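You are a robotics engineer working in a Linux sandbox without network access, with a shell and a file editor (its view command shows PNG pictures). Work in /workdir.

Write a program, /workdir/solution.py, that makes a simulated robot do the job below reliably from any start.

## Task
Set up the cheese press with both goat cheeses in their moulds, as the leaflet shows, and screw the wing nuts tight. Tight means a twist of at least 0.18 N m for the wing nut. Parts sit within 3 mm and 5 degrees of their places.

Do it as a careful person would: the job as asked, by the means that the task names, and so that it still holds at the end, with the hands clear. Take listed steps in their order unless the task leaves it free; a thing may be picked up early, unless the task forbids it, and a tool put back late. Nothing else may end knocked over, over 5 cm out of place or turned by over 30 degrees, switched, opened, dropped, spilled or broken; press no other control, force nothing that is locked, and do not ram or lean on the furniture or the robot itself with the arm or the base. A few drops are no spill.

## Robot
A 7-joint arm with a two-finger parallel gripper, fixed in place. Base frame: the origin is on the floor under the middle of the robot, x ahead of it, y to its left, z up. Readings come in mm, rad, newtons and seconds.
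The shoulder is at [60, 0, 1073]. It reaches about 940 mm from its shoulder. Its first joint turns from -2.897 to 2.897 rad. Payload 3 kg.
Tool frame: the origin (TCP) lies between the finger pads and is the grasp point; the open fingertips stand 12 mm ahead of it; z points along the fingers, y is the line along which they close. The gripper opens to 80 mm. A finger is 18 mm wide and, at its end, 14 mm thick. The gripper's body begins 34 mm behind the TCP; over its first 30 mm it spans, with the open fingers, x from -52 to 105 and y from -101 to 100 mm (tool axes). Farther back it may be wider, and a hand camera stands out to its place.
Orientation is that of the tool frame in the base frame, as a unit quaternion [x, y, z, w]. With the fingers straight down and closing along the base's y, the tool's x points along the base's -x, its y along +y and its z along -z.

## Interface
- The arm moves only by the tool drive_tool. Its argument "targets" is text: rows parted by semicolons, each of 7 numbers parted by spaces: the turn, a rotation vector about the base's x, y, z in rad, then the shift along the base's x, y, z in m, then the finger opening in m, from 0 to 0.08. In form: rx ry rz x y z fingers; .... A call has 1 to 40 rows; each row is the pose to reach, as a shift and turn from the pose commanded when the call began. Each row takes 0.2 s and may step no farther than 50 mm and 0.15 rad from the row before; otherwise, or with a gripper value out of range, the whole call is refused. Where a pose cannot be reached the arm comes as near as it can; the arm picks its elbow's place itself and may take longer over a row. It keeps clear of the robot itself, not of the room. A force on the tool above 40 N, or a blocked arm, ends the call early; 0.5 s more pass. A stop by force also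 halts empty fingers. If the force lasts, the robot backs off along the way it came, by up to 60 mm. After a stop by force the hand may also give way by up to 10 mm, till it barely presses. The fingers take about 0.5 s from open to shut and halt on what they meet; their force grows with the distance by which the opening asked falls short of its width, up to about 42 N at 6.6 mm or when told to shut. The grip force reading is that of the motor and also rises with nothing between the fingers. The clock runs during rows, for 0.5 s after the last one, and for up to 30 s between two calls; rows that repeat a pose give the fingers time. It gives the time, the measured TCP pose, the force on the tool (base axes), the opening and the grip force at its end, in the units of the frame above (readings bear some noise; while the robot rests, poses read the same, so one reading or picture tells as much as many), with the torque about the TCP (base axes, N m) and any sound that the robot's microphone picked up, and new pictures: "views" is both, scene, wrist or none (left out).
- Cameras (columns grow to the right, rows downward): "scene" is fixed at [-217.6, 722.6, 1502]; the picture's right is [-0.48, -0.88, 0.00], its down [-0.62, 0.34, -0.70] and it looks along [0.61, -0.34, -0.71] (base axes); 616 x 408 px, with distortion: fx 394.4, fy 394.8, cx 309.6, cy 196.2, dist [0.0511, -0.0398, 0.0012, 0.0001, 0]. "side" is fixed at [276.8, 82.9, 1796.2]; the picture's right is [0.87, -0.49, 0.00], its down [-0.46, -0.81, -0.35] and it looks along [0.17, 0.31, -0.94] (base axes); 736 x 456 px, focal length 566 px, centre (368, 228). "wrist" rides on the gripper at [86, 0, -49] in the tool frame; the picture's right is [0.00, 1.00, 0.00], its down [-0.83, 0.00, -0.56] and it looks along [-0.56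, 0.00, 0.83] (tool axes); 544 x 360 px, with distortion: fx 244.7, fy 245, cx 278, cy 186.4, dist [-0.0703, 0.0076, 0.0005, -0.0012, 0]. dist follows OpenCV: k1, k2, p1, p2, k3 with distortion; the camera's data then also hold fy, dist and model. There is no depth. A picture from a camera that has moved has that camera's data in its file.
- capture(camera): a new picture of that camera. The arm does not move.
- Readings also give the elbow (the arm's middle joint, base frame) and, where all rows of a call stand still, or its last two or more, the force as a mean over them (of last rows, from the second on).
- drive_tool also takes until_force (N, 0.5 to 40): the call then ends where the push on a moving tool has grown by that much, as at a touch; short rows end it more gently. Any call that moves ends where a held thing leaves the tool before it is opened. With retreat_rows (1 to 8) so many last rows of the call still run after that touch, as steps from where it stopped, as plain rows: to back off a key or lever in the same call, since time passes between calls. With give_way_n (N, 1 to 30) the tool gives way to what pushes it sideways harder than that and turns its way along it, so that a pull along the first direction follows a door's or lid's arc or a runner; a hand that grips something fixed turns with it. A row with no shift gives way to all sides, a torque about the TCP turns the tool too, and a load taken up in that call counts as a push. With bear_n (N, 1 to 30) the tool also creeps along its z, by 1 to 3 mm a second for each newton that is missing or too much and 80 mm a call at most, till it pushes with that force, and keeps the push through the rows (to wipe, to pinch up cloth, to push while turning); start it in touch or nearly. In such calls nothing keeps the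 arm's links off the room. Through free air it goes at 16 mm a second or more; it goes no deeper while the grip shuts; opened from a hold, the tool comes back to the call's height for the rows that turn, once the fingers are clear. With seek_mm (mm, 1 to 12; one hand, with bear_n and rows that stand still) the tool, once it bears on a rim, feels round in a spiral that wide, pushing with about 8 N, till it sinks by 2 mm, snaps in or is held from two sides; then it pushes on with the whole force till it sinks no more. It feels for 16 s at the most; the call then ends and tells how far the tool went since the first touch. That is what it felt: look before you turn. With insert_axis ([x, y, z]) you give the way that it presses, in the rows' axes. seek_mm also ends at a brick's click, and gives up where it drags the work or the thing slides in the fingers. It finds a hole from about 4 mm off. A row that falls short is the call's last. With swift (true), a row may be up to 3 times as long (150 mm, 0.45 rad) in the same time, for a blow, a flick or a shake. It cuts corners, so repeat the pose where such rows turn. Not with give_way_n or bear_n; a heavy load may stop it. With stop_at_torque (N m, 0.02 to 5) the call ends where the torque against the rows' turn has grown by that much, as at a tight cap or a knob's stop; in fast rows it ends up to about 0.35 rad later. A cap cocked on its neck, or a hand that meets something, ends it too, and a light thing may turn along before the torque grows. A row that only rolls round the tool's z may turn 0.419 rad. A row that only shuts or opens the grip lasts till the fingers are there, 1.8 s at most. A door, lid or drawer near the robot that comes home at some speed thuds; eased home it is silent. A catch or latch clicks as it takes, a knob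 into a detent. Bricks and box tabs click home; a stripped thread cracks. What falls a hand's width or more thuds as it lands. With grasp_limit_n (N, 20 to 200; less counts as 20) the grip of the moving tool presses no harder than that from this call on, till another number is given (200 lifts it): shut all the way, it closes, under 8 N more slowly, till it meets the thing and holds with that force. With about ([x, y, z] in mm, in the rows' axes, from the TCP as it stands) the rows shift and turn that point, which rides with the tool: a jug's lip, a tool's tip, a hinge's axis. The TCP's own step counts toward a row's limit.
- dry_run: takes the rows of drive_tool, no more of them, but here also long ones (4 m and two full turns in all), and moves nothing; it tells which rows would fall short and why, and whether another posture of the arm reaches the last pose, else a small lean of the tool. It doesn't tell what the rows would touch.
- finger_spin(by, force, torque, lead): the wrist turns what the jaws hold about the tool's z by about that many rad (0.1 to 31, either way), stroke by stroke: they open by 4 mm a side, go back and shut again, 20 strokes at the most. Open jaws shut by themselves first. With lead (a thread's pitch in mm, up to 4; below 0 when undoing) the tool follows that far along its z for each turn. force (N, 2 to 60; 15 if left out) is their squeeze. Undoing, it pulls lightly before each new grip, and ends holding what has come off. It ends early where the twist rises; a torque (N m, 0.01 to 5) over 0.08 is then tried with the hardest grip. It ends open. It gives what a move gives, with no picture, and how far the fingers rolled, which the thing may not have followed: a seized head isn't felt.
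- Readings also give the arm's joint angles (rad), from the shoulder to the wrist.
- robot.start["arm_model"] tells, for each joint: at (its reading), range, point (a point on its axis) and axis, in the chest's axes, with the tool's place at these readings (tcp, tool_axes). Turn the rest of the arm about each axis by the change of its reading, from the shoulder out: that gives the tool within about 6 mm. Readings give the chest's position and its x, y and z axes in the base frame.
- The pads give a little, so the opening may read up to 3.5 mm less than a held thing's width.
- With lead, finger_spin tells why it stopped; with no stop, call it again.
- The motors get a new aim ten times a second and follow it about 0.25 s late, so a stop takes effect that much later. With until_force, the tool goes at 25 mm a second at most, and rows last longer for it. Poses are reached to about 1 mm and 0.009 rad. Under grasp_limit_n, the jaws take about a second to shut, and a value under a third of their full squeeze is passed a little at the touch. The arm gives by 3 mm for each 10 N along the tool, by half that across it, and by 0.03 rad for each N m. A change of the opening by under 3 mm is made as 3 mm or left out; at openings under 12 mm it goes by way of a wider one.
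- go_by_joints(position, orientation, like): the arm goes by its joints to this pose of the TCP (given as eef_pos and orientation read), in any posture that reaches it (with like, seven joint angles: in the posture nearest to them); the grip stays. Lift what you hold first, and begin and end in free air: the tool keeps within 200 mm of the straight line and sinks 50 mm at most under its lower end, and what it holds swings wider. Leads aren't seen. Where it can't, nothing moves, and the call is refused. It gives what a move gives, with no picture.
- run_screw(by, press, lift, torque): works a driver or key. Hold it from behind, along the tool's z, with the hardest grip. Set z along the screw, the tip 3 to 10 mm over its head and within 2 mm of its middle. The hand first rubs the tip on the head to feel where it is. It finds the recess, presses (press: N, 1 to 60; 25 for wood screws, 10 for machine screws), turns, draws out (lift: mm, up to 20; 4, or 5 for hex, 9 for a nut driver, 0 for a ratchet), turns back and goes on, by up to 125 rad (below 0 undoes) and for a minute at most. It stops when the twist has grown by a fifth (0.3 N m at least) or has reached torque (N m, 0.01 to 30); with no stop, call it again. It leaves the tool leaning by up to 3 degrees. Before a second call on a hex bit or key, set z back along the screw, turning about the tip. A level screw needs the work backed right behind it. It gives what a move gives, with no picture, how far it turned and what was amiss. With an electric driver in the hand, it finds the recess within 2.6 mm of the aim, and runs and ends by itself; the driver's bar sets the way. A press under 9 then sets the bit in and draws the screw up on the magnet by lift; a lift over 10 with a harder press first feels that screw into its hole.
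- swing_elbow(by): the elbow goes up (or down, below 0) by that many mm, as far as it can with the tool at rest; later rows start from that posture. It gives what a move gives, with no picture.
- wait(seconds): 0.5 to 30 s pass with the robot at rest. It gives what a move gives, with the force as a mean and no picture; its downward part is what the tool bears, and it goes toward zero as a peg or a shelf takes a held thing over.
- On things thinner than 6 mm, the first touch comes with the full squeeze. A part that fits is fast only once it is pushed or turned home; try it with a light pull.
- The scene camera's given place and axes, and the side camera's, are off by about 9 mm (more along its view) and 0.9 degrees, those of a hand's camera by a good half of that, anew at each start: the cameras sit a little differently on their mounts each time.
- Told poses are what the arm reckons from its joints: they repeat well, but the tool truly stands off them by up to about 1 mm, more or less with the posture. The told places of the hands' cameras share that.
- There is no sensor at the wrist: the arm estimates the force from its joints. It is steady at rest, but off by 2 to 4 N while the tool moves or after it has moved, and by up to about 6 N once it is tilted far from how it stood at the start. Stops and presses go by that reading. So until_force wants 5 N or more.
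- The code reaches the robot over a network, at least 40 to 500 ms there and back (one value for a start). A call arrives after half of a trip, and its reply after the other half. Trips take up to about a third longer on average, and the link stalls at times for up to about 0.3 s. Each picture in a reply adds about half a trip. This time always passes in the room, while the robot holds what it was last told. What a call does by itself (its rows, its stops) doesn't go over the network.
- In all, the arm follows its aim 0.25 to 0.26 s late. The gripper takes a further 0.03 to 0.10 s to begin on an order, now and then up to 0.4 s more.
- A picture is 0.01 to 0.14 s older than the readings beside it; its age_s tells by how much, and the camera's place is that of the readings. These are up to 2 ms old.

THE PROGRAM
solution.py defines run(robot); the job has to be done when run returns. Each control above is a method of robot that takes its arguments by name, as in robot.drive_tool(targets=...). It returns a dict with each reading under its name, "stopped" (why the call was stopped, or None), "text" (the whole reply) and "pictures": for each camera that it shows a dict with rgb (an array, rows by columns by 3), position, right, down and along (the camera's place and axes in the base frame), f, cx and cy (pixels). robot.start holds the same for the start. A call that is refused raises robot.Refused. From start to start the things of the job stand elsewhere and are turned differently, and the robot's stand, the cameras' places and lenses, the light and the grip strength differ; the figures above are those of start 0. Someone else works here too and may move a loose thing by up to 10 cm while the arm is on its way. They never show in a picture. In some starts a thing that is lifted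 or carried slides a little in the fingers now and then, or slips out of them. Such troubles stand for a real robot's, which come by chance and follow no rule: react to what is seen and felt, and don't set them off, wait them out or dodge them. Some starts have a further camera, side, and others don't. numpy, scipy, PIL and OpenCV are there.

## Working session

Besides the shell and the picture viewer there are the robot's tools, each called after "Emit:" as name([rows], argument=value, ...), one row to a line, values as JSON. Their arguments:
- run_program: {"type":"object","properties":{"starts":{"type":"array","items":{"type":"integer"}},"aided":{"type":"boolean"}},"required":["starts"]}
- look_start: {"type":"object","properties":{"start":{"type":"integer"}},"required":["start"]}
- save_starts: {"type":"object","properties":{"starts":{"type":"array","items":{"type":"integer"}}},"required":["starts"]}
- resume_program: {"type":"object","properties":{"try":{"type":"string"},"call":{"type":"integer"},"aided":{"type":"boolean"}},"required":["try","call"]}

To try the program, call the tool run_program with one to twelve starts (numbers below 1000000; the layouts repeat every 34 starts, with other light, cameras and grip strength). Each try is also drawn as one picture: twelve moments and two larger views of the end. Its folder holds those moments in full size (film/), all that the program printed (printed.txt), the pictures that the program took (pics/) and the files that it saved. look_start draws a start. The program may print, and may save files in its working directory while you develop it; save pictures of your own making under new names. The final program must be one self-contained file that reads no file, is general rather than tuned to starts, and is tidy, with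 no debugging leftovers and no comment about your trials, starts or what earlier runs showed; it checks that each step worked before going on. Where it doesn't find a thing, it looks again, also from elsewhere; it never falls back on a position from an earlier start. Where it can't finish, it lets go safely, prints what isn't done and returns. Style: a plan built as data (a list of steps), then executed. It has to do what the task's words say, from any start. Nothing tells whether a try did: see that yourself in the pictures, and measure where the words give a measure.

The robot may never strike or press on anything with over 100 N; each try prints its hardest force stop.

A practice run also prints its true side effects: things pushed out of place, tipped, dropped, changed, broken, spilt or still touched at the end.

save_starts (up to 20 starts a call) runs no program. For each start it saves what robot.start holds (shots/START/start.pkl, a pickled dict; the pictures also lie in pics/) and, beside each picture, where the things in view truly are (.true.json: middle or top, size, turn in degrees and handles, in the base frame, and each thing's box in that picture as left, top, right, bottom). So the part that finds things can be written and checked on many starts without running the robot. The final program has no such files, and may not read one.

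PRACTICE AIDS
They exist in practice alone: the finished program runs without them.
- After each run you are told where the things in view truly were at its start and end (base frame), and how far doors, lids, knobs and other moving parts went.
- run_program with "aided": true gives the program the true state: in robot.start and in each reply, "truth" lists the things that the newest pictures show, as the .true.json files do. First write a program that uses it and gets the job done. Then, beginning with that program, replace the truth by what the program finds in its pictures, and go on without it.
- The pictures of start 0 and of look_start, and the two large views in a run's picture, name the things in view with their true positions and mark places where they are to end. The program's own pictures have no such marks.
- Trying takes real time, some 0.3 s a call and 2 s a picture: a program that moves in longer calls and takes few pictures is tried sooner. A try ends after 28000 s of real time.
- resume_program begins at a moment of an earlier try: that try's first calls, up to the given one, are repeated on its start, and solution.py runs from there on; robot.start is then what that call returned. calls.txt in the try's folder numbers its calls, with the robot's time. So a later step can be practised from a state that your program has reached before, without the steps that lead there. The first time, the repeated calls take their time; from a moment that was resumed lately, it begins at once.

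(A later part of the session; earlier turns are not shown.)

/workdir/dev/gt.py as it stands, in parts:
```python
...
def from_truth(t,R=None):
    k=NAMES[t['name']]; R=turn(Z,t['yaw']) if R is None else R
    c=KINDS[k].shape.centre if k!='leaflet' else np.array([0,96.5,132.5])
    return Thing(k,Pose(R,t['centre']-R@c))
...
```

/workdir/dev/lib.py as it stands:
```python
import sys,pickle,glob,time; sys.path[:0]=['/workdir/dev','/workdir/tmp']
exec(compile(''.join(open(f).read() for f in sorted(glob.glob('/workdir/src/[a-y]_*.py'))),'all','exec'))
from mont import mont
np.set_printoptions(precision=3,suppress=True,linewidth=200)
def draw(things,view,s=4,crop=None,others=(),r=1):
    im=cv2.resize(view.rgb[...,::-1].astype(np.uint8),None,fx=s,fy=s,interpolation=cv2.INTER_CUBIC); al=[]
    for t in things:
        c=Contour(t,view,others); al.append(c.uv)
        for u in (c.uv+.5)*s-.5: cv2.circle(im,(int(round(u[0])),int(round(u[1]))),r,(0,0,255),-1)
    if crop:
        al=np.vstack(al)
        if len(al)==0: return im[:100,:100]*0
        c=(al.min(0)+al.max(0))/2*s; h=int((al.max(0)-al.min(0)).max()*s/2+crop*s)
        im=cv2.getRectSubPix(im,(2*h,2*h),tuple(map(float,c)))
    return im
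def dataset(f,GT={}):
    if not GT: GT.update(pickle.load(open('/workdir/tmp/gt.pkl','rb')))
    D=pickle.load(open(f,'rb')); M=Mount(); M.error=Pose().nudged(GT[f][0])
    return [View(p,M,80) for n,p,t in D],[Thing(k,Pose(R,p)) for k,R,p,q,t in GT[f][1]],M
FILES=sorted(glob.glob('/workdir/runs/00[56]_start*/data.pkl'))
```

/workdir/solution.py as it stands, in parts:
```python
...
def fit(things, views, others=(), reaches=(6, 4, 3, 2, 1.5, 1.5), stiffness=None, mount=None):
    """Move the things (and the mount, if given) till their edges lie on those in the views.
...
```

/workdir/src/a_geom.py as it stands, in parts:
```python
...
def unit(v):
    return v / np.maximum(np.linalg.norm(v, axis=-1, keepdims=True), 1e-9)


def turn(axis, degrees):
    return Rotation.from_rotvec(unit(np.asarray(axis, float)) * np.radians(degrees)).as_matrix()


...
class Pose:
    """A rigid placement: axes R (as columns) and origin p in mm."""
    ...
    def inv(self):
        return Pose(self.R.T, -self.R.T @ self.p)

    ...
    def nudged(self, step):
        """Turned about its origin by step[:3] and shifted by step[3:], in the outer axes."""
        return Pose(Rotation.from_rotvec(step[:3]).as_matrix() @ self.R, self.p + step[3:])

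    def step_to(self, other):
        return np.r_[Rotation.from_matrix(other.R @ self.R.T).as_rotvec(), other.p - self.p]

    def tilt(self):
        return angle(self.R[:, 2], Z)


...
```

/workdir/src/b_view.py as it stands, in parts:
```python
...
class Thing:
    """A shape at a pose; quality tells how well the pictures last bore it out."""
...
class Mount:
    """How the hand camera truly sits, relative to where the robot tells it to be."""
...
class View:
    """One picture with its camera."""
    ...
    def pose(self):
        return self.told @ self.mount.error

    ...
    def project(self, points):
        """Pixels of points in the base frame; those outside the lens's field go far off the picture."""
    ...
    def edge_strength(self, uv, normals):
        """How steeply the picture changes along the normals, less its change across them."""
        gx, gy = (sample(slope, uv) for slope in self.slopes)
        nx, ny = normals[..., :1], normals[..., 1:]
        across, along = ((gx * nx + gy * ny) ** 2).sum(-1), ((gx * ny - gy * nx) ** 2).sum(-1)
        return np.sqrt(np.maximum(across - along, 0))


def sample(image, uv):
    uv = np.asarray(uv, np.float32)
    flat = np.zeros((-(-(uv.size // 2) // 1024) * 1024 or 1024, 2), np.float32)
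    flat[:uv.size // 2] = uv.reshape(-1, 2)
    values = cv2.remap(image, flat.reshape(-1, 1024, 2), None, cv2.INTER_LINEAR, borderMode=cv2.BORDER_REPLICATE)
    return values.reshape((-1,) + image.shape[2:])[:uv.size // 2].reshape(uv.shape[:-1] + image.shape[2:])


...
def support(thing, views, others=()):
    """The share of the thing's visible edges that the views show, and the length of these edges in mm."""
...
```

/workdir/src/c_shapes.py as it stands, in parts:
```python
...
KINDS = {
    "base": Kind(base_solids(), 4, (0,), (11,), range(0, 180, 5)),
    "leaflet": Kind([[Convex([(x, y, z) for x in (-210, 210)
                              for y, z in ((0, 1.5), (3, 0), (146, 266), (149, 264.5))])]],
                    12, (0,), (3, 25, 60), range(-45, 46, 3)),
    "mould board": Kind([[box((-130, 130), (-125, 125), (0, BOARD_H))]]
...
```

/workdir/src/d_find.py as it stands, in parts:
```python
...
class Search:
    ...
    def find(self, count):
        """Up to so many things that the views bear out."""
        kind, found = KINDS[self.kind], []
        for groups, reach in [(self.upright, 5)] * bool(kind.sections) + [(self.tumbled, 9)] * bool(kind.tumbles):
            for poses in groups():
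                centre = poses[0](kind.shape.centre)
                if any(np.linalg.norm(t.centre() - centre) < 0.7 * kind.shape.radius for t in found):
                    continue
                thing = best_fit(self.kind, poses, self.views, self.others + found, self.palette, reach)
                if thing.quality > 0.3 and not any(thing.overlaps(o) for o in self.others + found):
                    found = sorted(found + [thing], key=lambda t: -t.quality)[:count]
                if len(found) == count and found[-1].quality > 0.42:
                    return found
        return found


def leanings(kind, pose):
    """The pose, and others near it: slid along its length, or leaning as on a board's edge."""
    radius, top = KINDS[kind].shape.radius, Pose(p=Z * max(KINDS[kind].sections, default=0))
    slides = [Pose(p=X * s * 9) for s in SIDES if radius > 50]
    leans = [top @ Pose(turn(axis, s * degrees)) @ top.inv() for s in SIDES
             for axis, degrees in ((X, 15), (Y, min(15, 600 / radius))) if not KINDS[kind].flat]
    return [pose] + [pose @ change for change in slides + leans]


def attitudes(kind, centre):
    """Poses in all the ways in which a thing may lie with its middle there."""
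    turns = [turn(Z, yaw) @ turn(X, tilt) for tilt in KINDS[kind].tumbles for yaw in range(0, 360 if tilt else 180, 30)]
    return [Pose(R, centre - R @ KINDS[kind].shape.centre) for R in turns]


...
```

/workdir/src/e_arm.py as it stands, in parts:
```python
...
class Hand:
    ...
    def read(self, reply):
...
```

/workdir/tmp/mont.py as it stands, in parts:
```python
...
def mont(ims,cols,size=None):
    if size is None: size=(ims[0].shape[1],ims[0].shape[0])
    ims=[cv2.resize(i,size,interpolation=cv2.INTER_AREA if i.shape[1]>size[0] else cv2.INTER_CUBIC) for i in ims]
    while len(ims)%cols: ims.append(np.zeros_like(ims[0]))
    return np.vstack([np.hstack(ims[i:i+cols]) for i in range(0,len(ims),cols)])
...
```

View /workdir/tmp/m1.png

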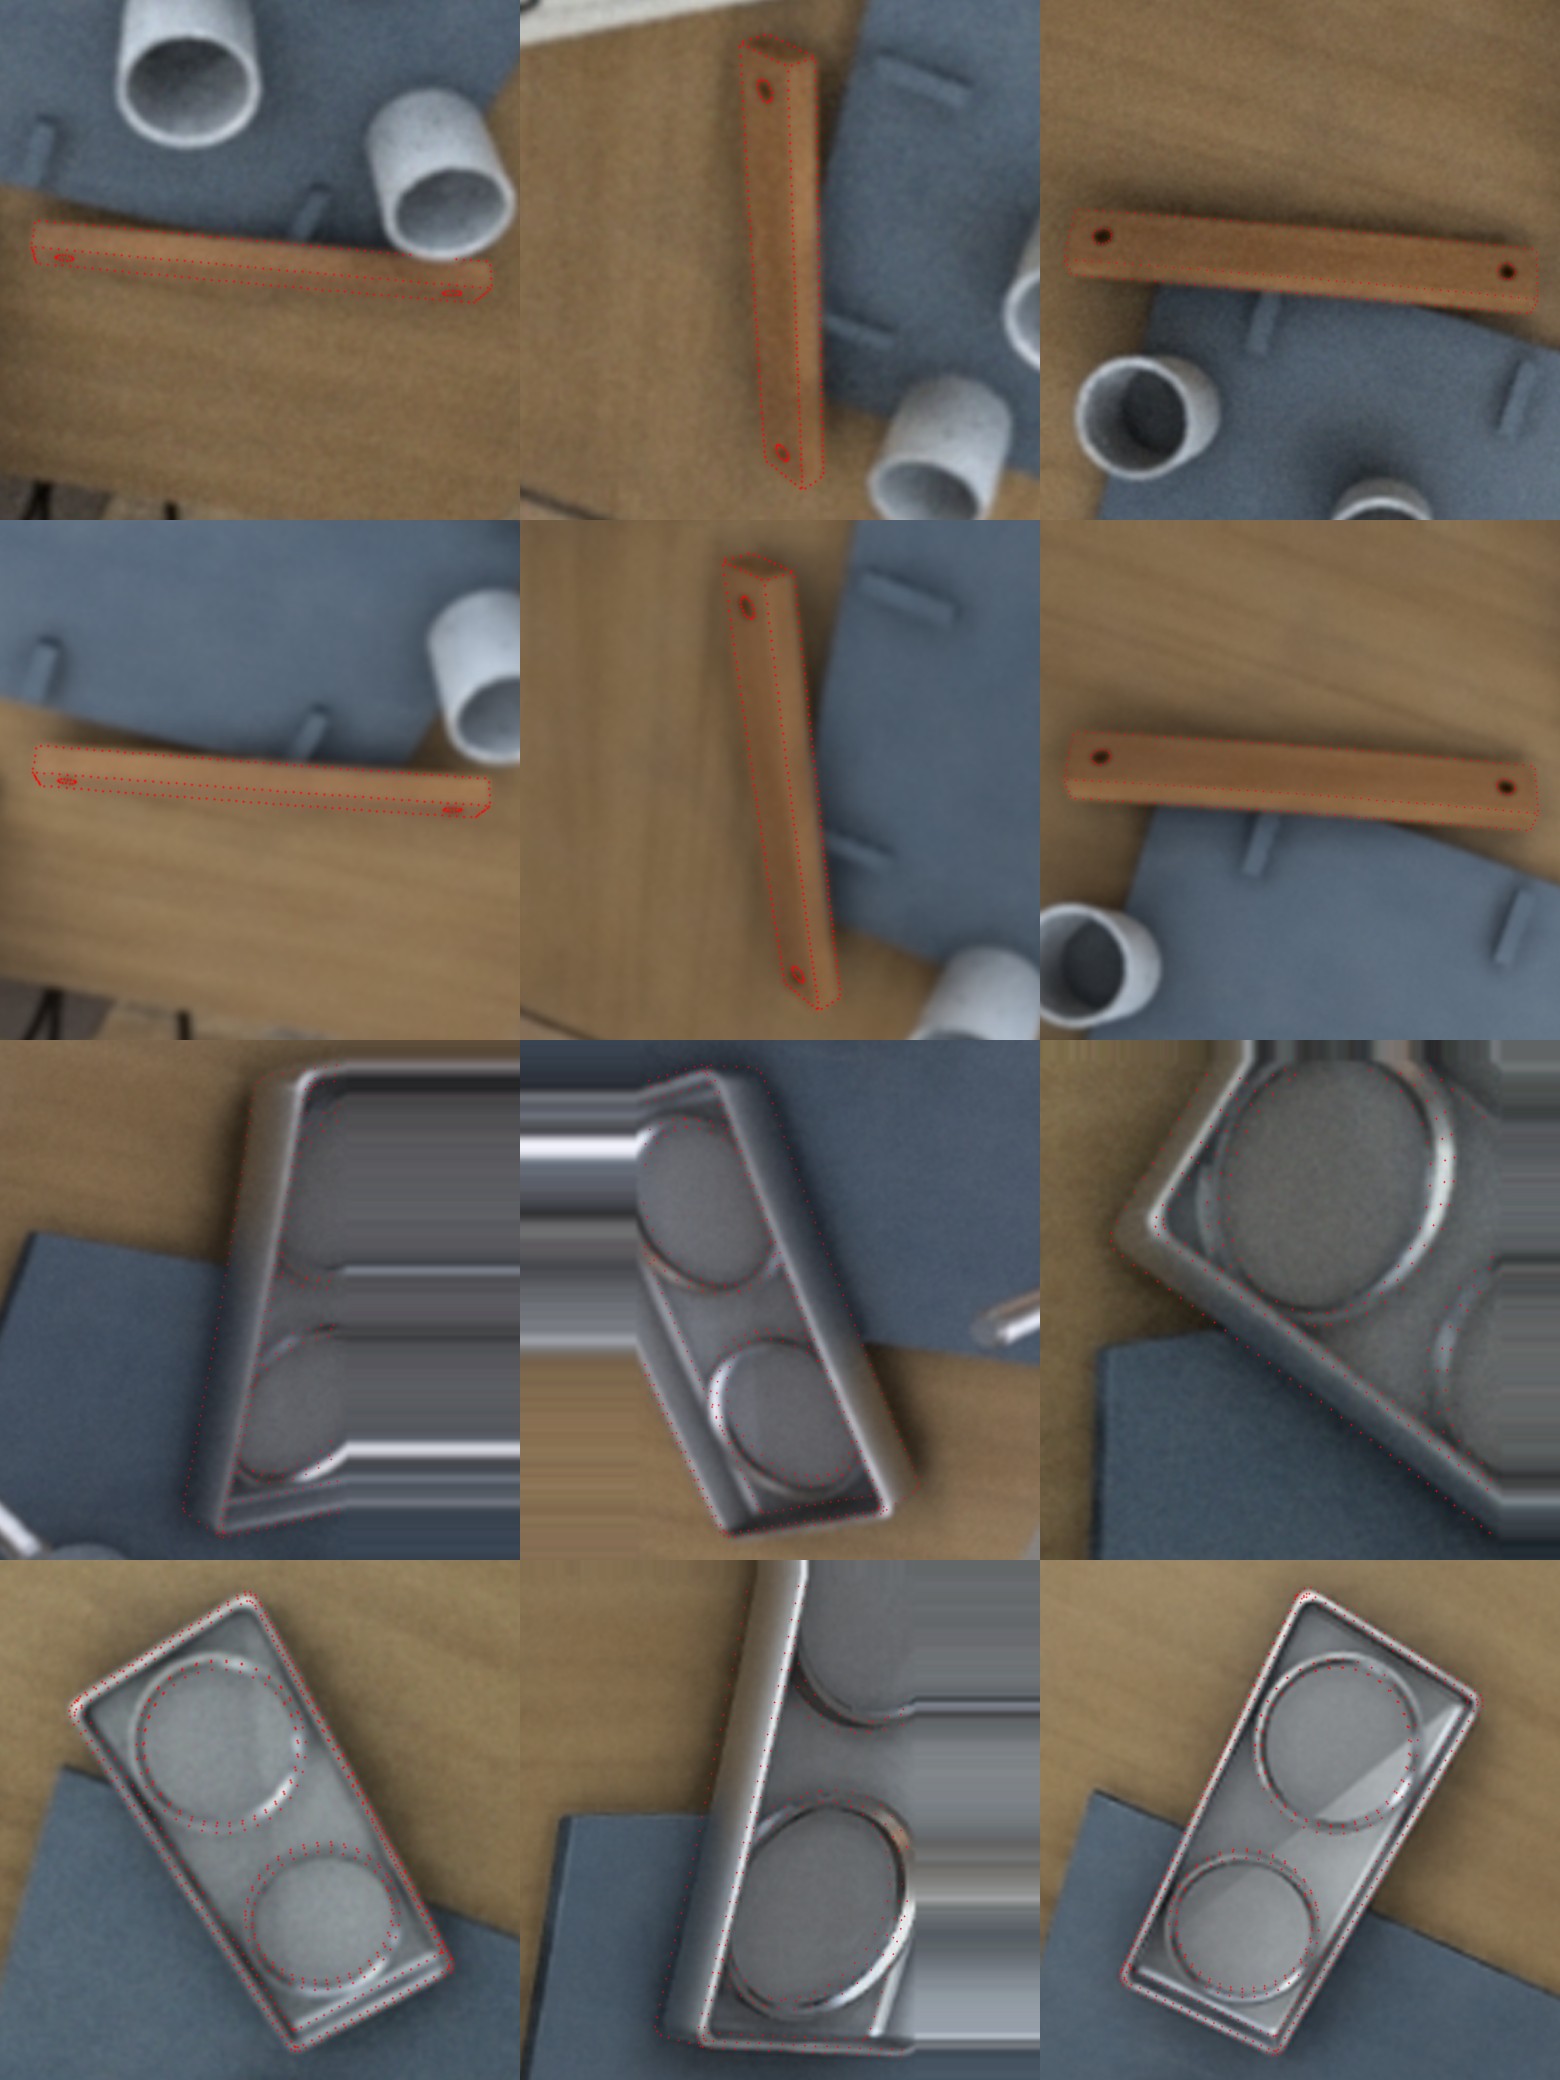

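```bash
cd /workdir && cat > tmp/v3.py <<'E'
exec(open('/workdir/dev/gt.py').read().split("if __name__")[0])
D=pickle.load(open('runs/004_start24/data.pkl','rb')); print([n for n,r in D])
M=Mount(); m=pickle.load(open('tmp/mount24.pkl','rb')); print(type(m),m)
M.error=Pose().nudged(m) if isinstance(m,np.ndarray) else Pose(*m)
V=[View(r['pictures']['wrist'],M,80) for n,r in D if 'pan' in n]
t=from_truth([t for n,r in D if 'pan' in n for t in r['truth'] if t['name']=='whey pan'][0]); p0=t.pose
fit([t],V,reaches=(3,2,1.5,1,1)); print(p0.step_to(t.pose),support(t,V))
cv2.imwrite('tmp/m1.png',mont([draw([t],v,5,6) for v in V[:4]],2,(900,900)))
E
python3 tmp/v3.py
```

```text
['base', 'base', 'base', 'base', 'base', 'base', 'base', 'base', 'base', 'base', 'base', 'rod', 'rod', 'rod', 'rod', 'rod', 'rod', 'rod', 'rod', 'rod', 'rod', 'whey pan', 'whey pan', 'whey pan', 'whey pan', 'cheese mould', 'cheese mould', 'cheese mould', 'cheese mould', 'pressure bar', 'pressure bar', 'pressure bar', 'pressure bar', 'fresh goat cheese', 'fresh goat cheese', 'fresh goat cheese', 'fresh goat cheese', 'wooden follower', 'wooden follower', 'wooden follower', 'wooden follower', 'nut', 'nut', 'nut', 'nut', 'nut', 'nut', 'nut', 'nut', 'nut', 'nut', 'nut', 'nut', 'nut', 'nut', 'hand', 'hand', 'hand', 'hand', 'hand']
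<class 'numpy.ndarray'> [-0.006  0.002  0.003  2.838 -4.206  4.859]
[ 0.022 -0.038 -0.007  0.848  0.273 -0.949] (np.float64(0.607836021018695), np.float64(6682.607752874569))
```

View /workdir/tmp/m1.png

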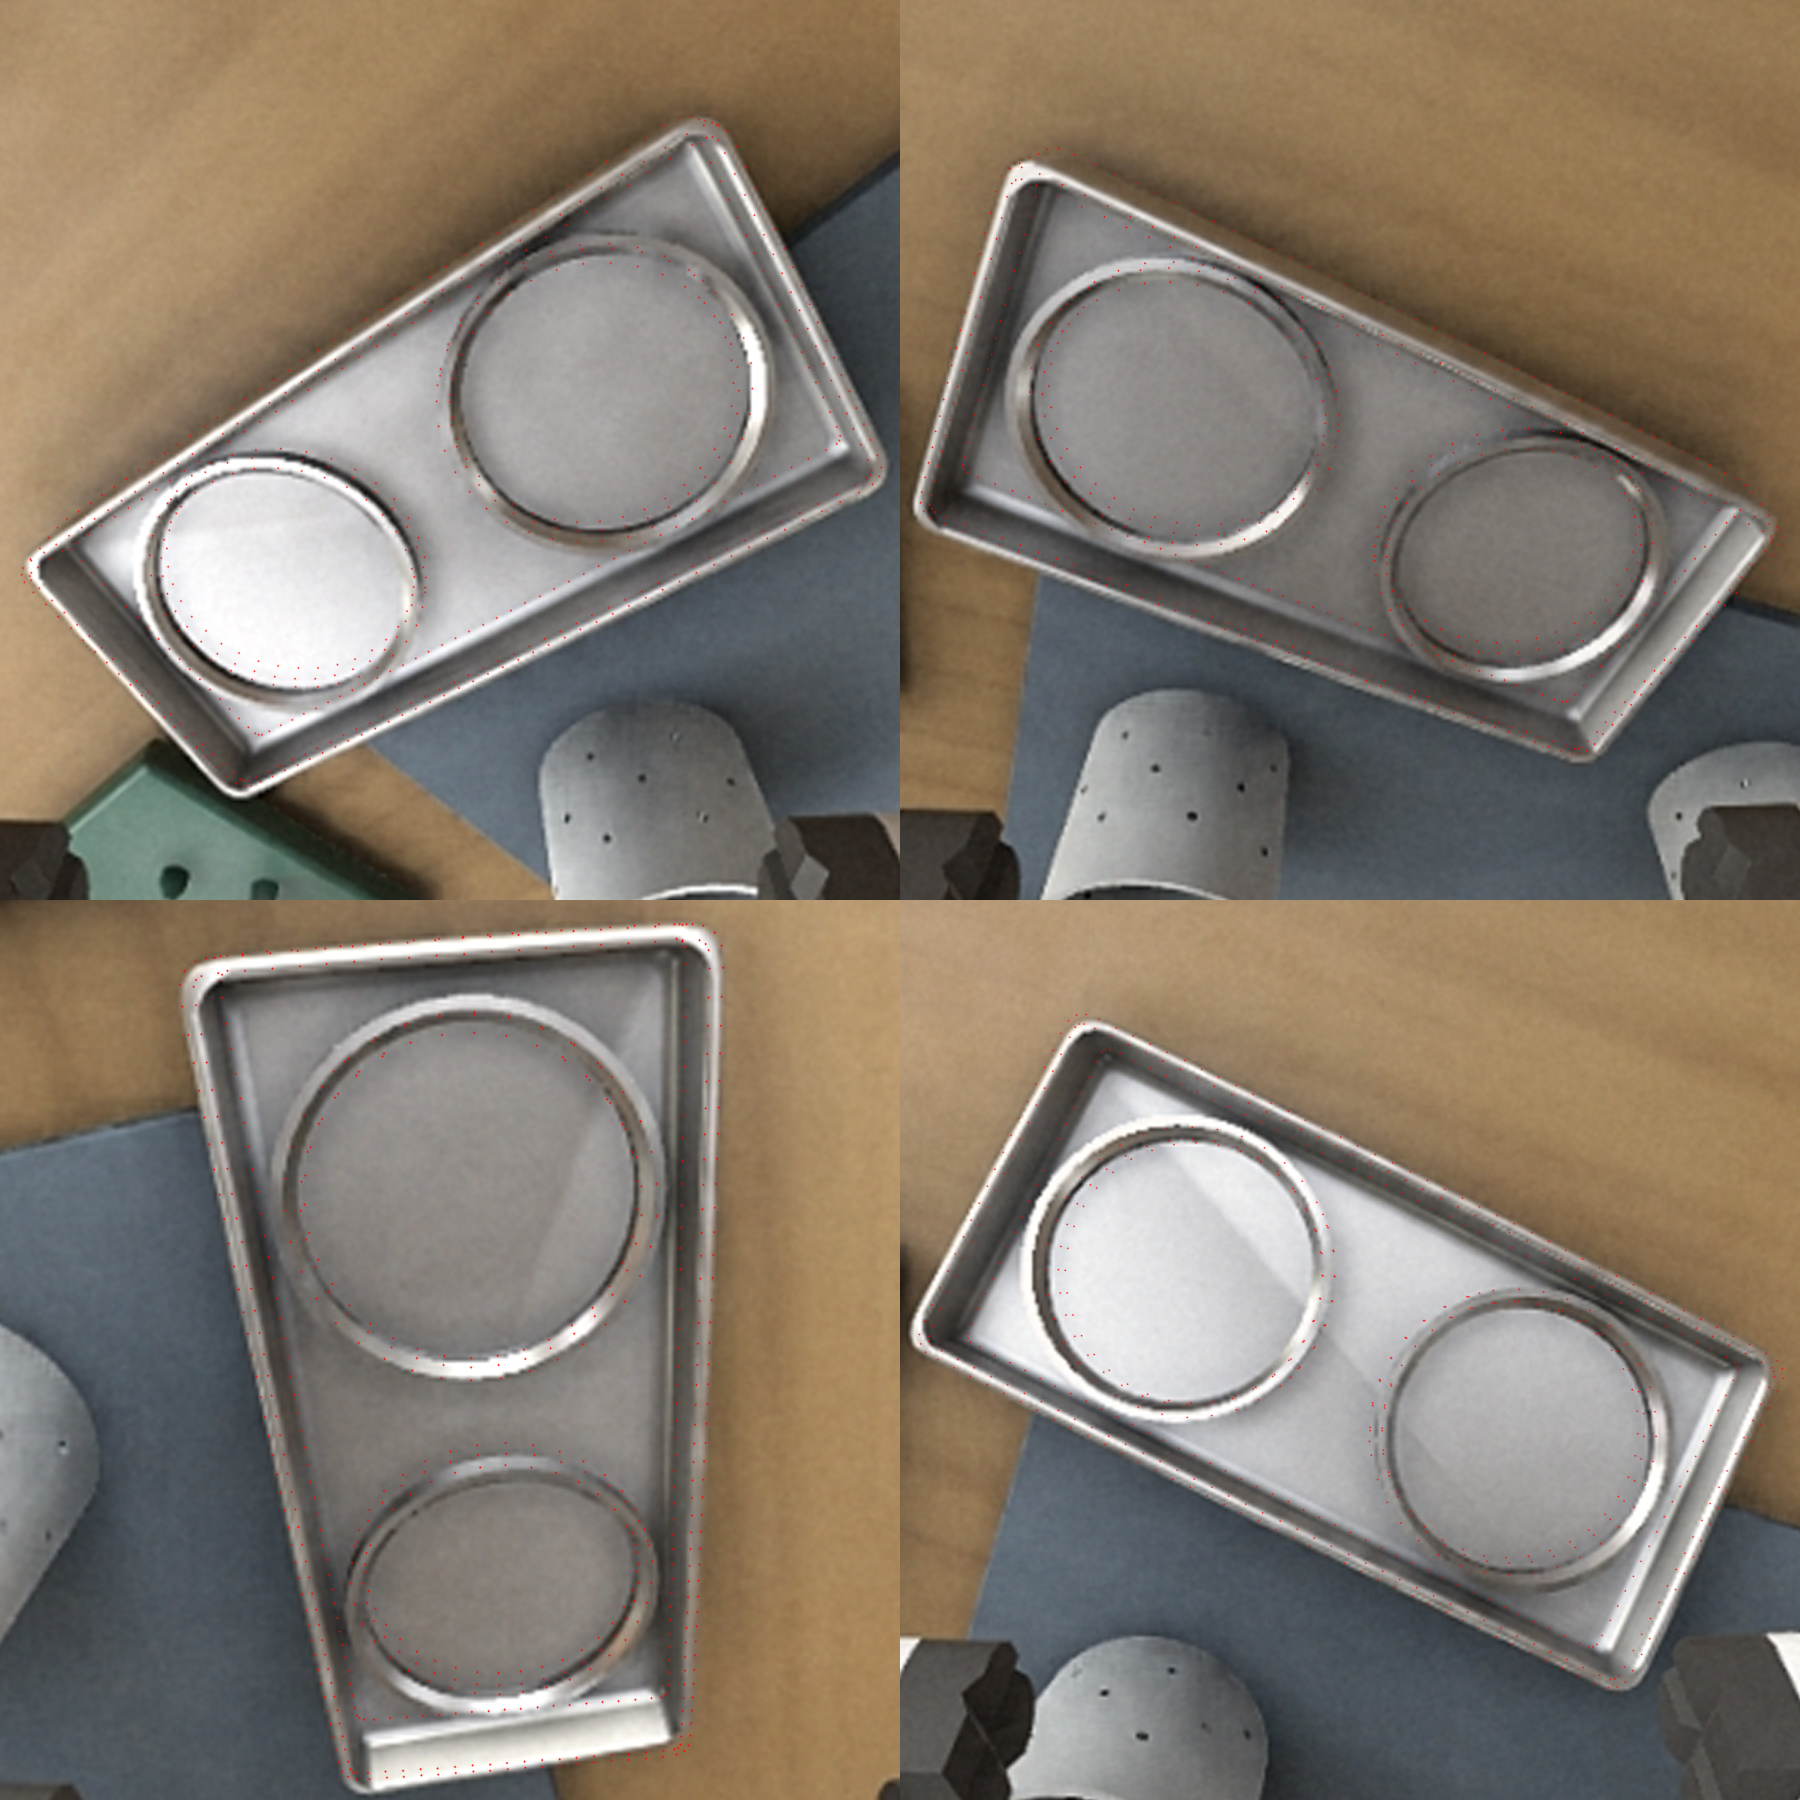

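```bash
cd /workdir && cat > tmp/v4.py <<'E'
exec(open('/workdir/dev/gt.py').read().split("if __name__")[0])
D=pickle.load(open('runs/004_start24/data.pkl','rb'))
M=Mount(); M.error=Pose().nudged(pickle.load(open('tmp/mount24.pkl','rb')))
V=[View(r['pictures']['wrist'],M,80) for n,r in D if 'pan' in n]
tr=[t for n,r in D if 'pan' in n for t in r['truth'] if t['name']=='whey pan'][0]; print(tr); t=from_truth(tr)
s=5; ims=[]
for z in (4,18):
  for v in V:
    g=np.moveaxis(np.mgrid[-45:45:1/s,-90:90:1/s],0,-1); P=t.pose(np.dstack([g[...,1],g[...,0],np.full(g.shape[:2],z)]))
    im=np.ascontiguousarray(sample(v.rgb,v.project(P))[...,::-1].astype(np.uint8))
    if z==4:
        for x in(-40,40):
            for r in(29,33): cv2.circle(im,((90+x)*s,45*s),r*s,(0,0,255),1)
    else: cv2.rectangle(im,(7*s,6*s),(173*s,84*s),(0,0,255),1)
    ims.append(im)
cv2.imwrite('tmp/m1.png',mont([ims[i] for i in(0,4,1,5,2,6,3,7)],2))
E
python3 tmp/v4.py
```

```text
{'name': 'whey pan', 'centre': [460.0, 140.0, 756.0], 'size': [166.0, 78.0, 18.0], 'yaw': -97.0, 'tilt': 8, 'foot_top_z': [740.0, 772.0]}
```

View /workdir/tmp/m1.png

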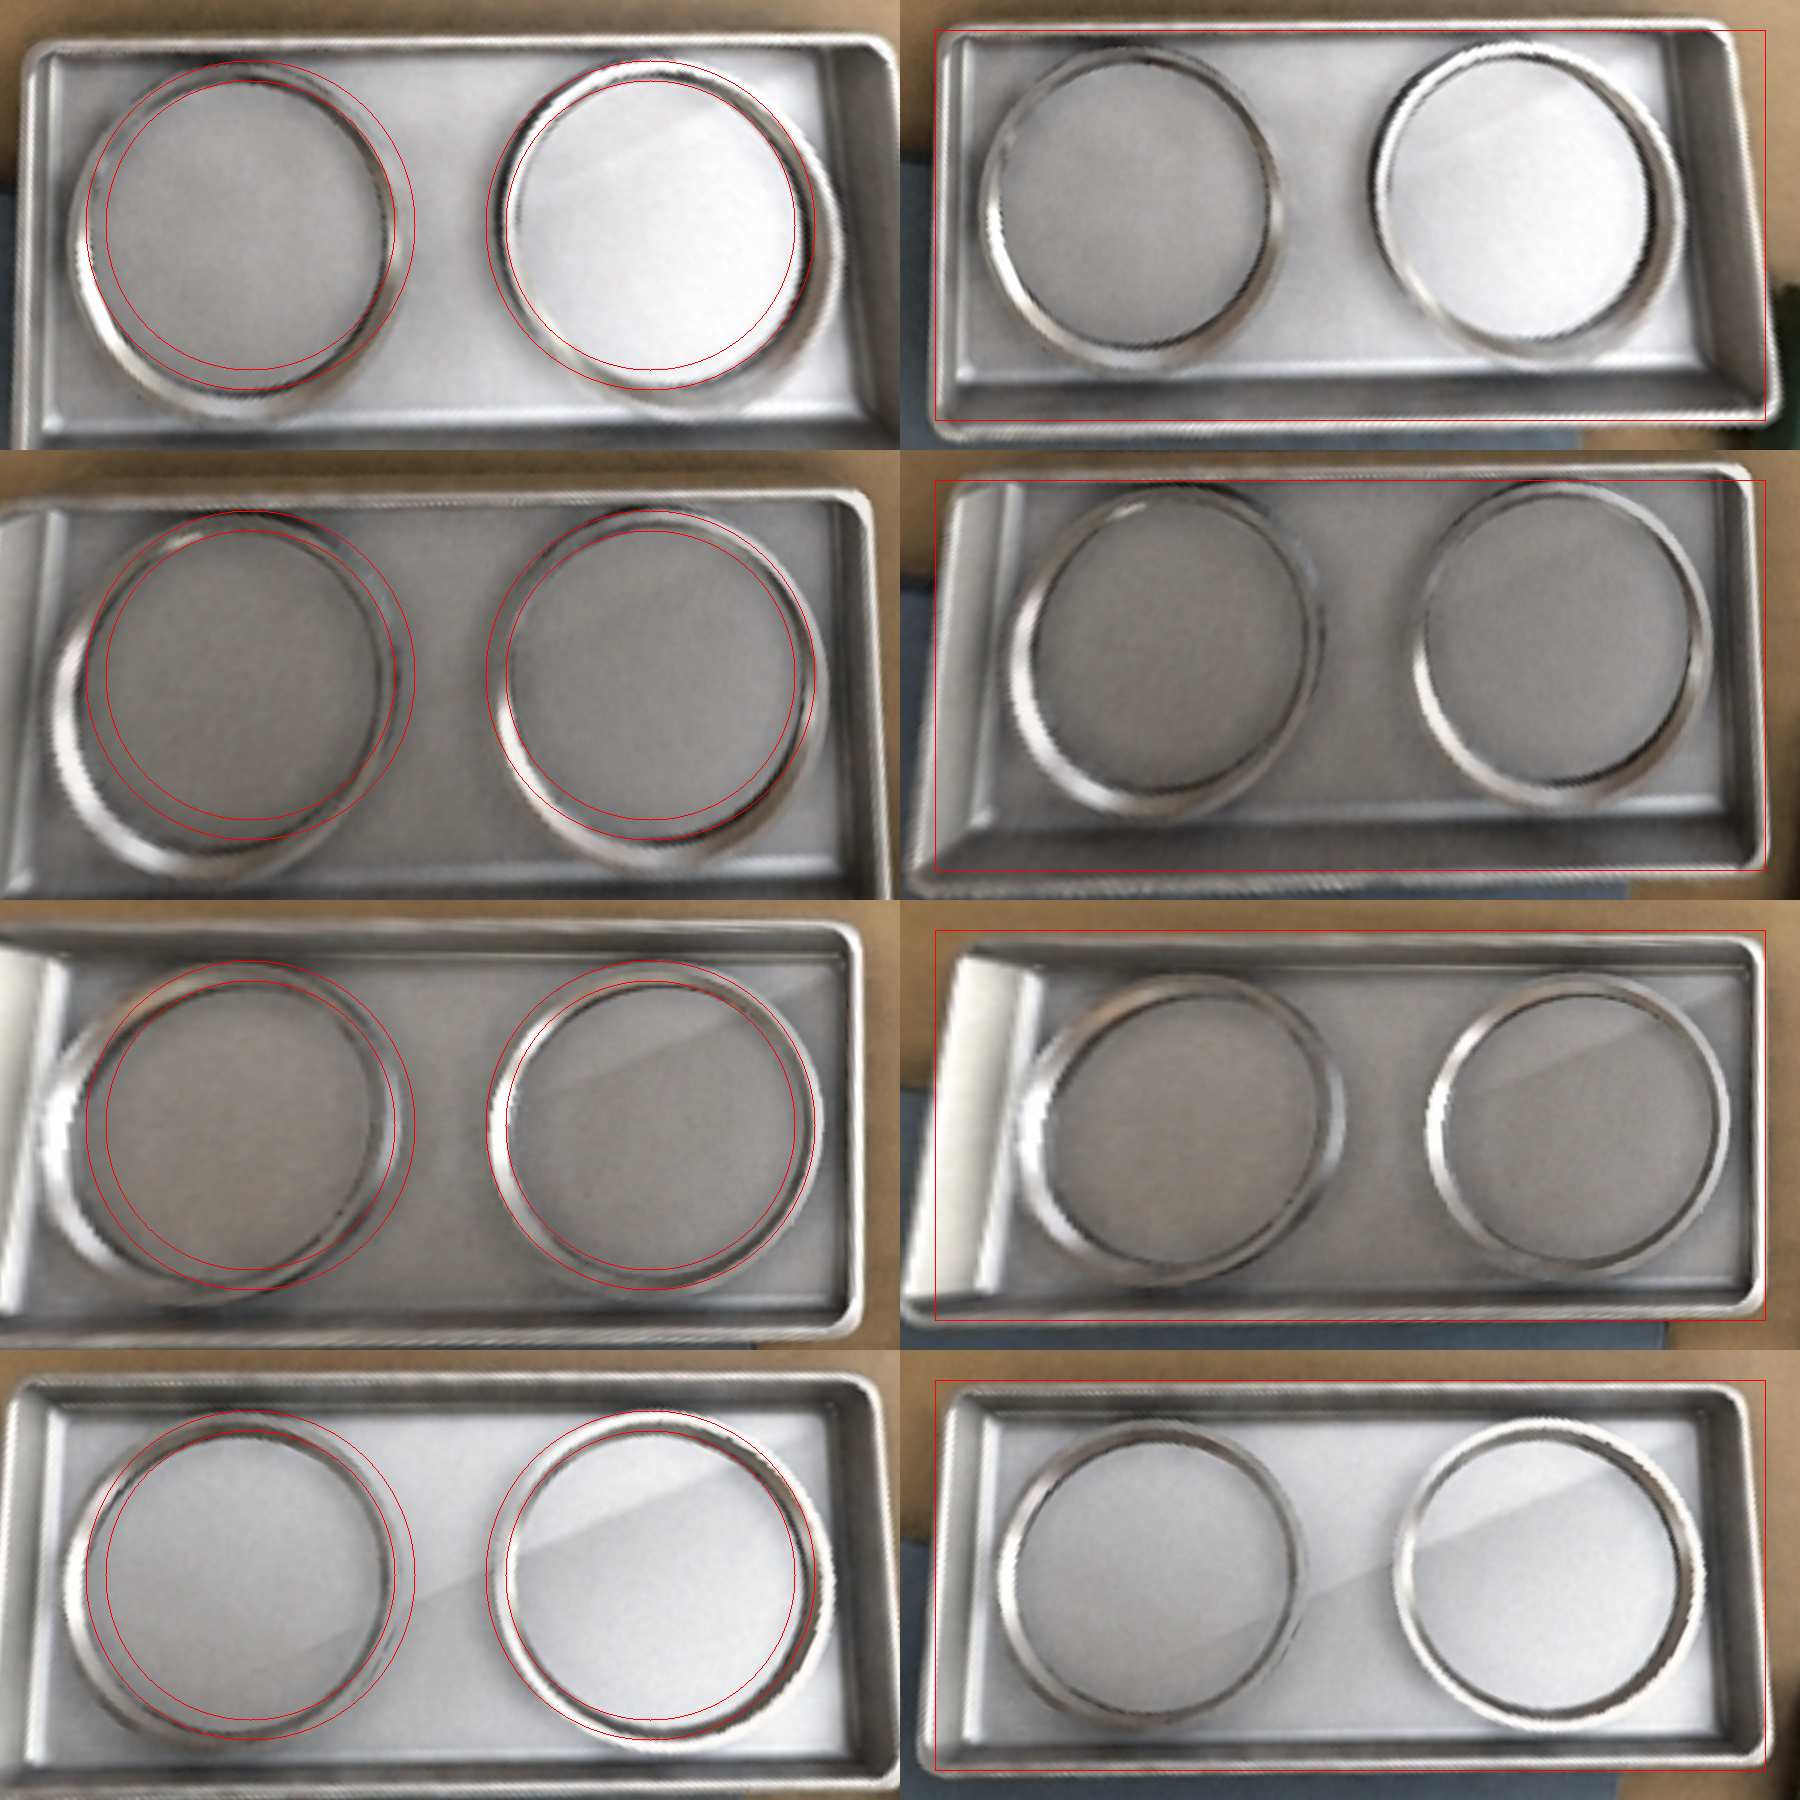

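```bash
cd /workdir && python3 - <<'E'
s=open('src/d_find.py').read()
a=s.index("def leanings("); b=s.index("def attitudes(")
s=s[:a]+'''def leanings(kind, pose):
    """The pose, and others near it: slid along its length, or leaning as on a board's edge."""
    length, width, height = KINDS[kind].shape.corners.max(0)
    top = Pose(p=Z * height)
    slides = [Pose(p=X * k * length / 14) for k in (-3, -2, -1, 1, 2, 3) if length > 90]
    leans = [top @ Pose(turn(X, 220 * i / width) @ turn(Y, 260 * j / length)) @ top.inv()
             for i in range(-2, 3) for j in range(-2, 3) if 0 < i * i + j * j < 8 and not KINDS[kind].flat]
    return [pose] + [pose @ change for change in slides + leans]


'''+s[b:]
s=s.replace("(self.upright, 5)","(self.upright, max(5, kind.shape.radius / 22))")
open('src/d_find.py','w').write(s)
E
cat > tmp/v3.py <<'E'
exec(open('/workdir/dev/gt.py').read().split("if __name__")[0])
D=pickle.load(open('runs/004_start24/data.pkl','rb'))
M=Mount(); M.error=Pose().nudged(pickle.load(open('tmp/mount24.pkl','rb')))
V=[View(r['pictures']['wrist'],M,80) for n,r in D if 'pan' in n]
t=from_truth([t for n,r in D if 'pan' in n for t in r['truth'] if t['name']=='whey pan'][0]); p0=t.pose; L=[]
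for p in leanings('pan',p0):
    t=Thing('pan',p); fit([t],V,reaches=(5,4,3.5,3.5,3,2,1.4,1,1)); L.append((support(t,V)[0],t))
L.sort(key=lambda x:-x[0])
for q,t in L[:10]: print('%.2f'%q,p0.step_to(t.pose),'%.1f'%t.pose.tilt())
t=L[0][1]
s=5; ims=[]
for z in (4,17):
  for v in V:
    g=np.moveaxis(np.mgrid[-45:45:1/s,-90:90:1/s],0,-1); P=t.pose(np.dstack([g[...,1],g[...,0],np.full(g.shape[:2],z)]))
    im=np.ascontiguousarray(sample(v.rgb,v.project(P))[...,::-1].astype(np.uint8))
    if z==4:
        for x in(-40,40):
            for r in(29,33): cv2.circle(im,((90+x)*s,45*s),r*s,(0,0,255),1)
    else: cv2.rectangle(im,(7*s,6*s),(173*s,84*s),(0,0,255),1)
    ims.append(im)
cv2.imwrite('tmp/m1.png',mont([ims[i] for i in(0,4,1,5,2,6,3,7)],2))
E
python3 tmp/v3.py
```

```text
0.66 [ 0.002 -0.138 -0.008  1.503  0.043 -0.498] 7.9
0.66 [ 0.002 -0.138 -0.008  1.494  0.04  -0.497] 7.9
0.66 [ 0.002 -0.138 -0.008  1.501  0.038 -0.494] 7.9
0.66 [ 0.002 -0.138 -0.008  1.495  0.04  -0.496] 7.9
0.66 [ 0.003 -0.138 -0.008  1.491  0.043 -0.505] 7.9
0.66 [ 0.002 -0.138 -0.008  1.498  0.04  -0.494] 7.9
0.66 [ 0.002 -0.138 -0.008  1.5    0.034 -0.493] 7.9
0.66 [ 0.002 -0.138 -0.008  1.497  0.04  -0.493] 7.9
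0.66 [ 0.002 -0.138 -0.008  1.497  0.038 -0.494] 7.9
0.66 [ 0.002 -0.138 -0.008  1.495  0.044 -0.499] 7.9
```

View /workdir/tmp/m1.png

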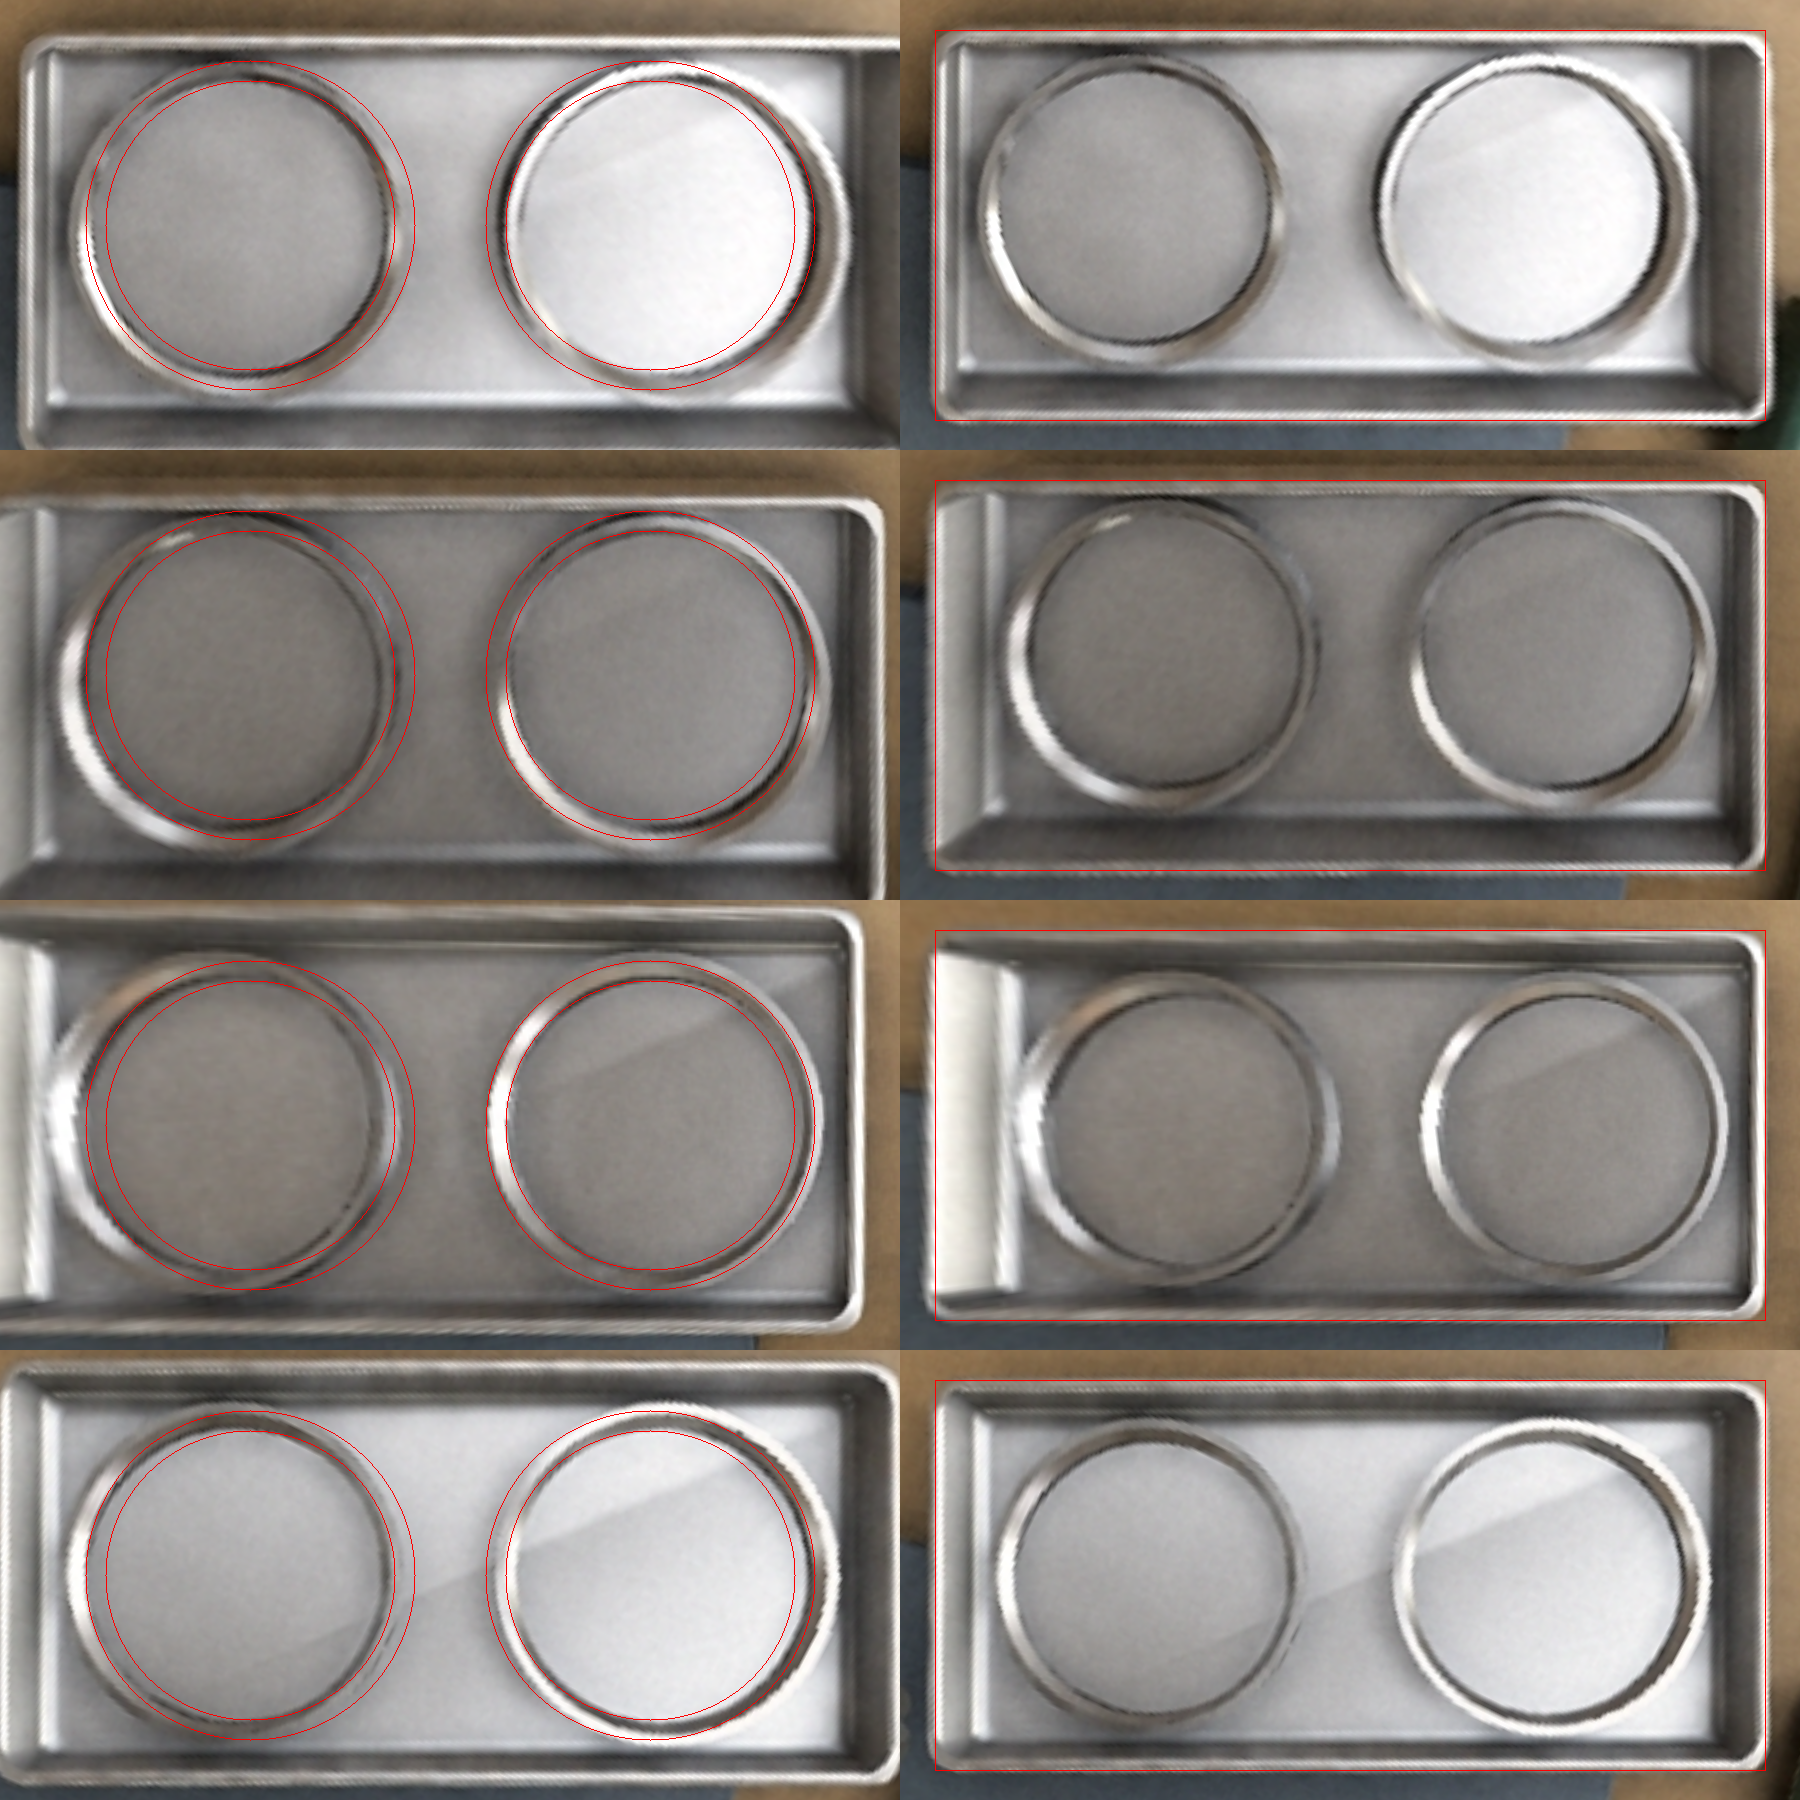

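```bash
cd /workdir && cat > tmp/v5.py <<'E'
exec(open('tmp/v3.py').read().split("s=5; ims")[0].replace("print(","(lambda *a:0)("))
from scipy.ndimage import maximum_filter
a=np.linspace(0,2*np.pi,90,endpoint=False); C=np.c_[np.cos(a),np.sin(a),0*a]; Tn=np.c_[-np.sin(a),np.cos(a),0*a]
def strength(P,T):
    s=0
    for v in V:
        uv=v.project(t.pose(P)); tg=unit(v.project(t.pose(P+T*.5))-uv); e=v.edge_strength(uv,tg[...,::-1]*(1,-1)); s=s+(e/(e+.08)).mean(-1)
    return s/len(V)
rs=np.arange(26,36,.25); zs=np.arange(0,12,.25); xs=np.arange(39,45,.25)
for sg in(-1,1):
    S=np.array([strength(rs[:,None,None,None]*C+zs[None,:,None,None]*Z+X*sg*x,Tn) for x in xs])
    pk=np.argwhere((S==maximum_filter(S,5)))
    for p in sorted(map(tuple,pk),key=lambda p:-S[p])[:5]: print(sg,xs[p[0]],rs[p[1]],zs[p[2]],'%.3f'%S[p])
ims=[]
for ax,ot,h,L in((X,Y,83,30),(Y,X,39,70)):
    ds=np.arange(-7,3,.1); zs=np.arange(-2,21,.1); u=np.linspace(-L,L,30)
    for sg in(-1,1):
        S=strength((h+ds)[None,:,None,None]*ax*sg+zs[:,None,None,None]*Z+u[:,None]*ot,ot)
        ims.append(cv2.resize((S[::-1]*330).clip(0,255).astype(np.uint8),None,fx=3,fy=3))
        pk=np.argwhere((S==maximum_filter(S,9)))
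        print([(round(float(h+ds[p[1]]),1),round(float(zs[p[0]]),1),round(float(S[p]),2)) for p in sorted(map(tuple,pk),key=lambda p:-S[p])[:4]])
E
python3 tmp/v5.py
```

```text
-1 42.5 29.0 8.25 0.605
-1 42.75 31.0 4.5 0.560
-1 42.5 31.25 9.5 0.559
-1 41.25 30.0 8.0 0.554
-1 43.75 31.75 4.0 0.545
1 41.75 31.0 10.0 0.680
1 40.75 29.75 4.25 0.635
1 43.25 32.0 4.0 0.633
1 41.5 31.0 1.5 0.629
1 41.5 28.75 6.0 0.616
[(83.6, 17.3, 0.81), (82.0, 19.1, 0.8), (80.5, 20.9, 0.77), (79.8, 20.7, 0.75)]
[(82.8, 18.7, 0.83), (81.1, 18.3, 0.82), (81.6, 20.8, 0.8), (83.1, 15.5, 0.8)]
[(38.9, 17.8, 0.75), (38.2, 12.9, 0.73), (36.8, 17.1, 0.73), (36.8, 17.7, 0.73)]
[(39.1, 17.8, 0.79), (36.7, 17.6, 0.78), (40.0, 12.6, 0.77), (36.4, 20.9, 0.75)]
```

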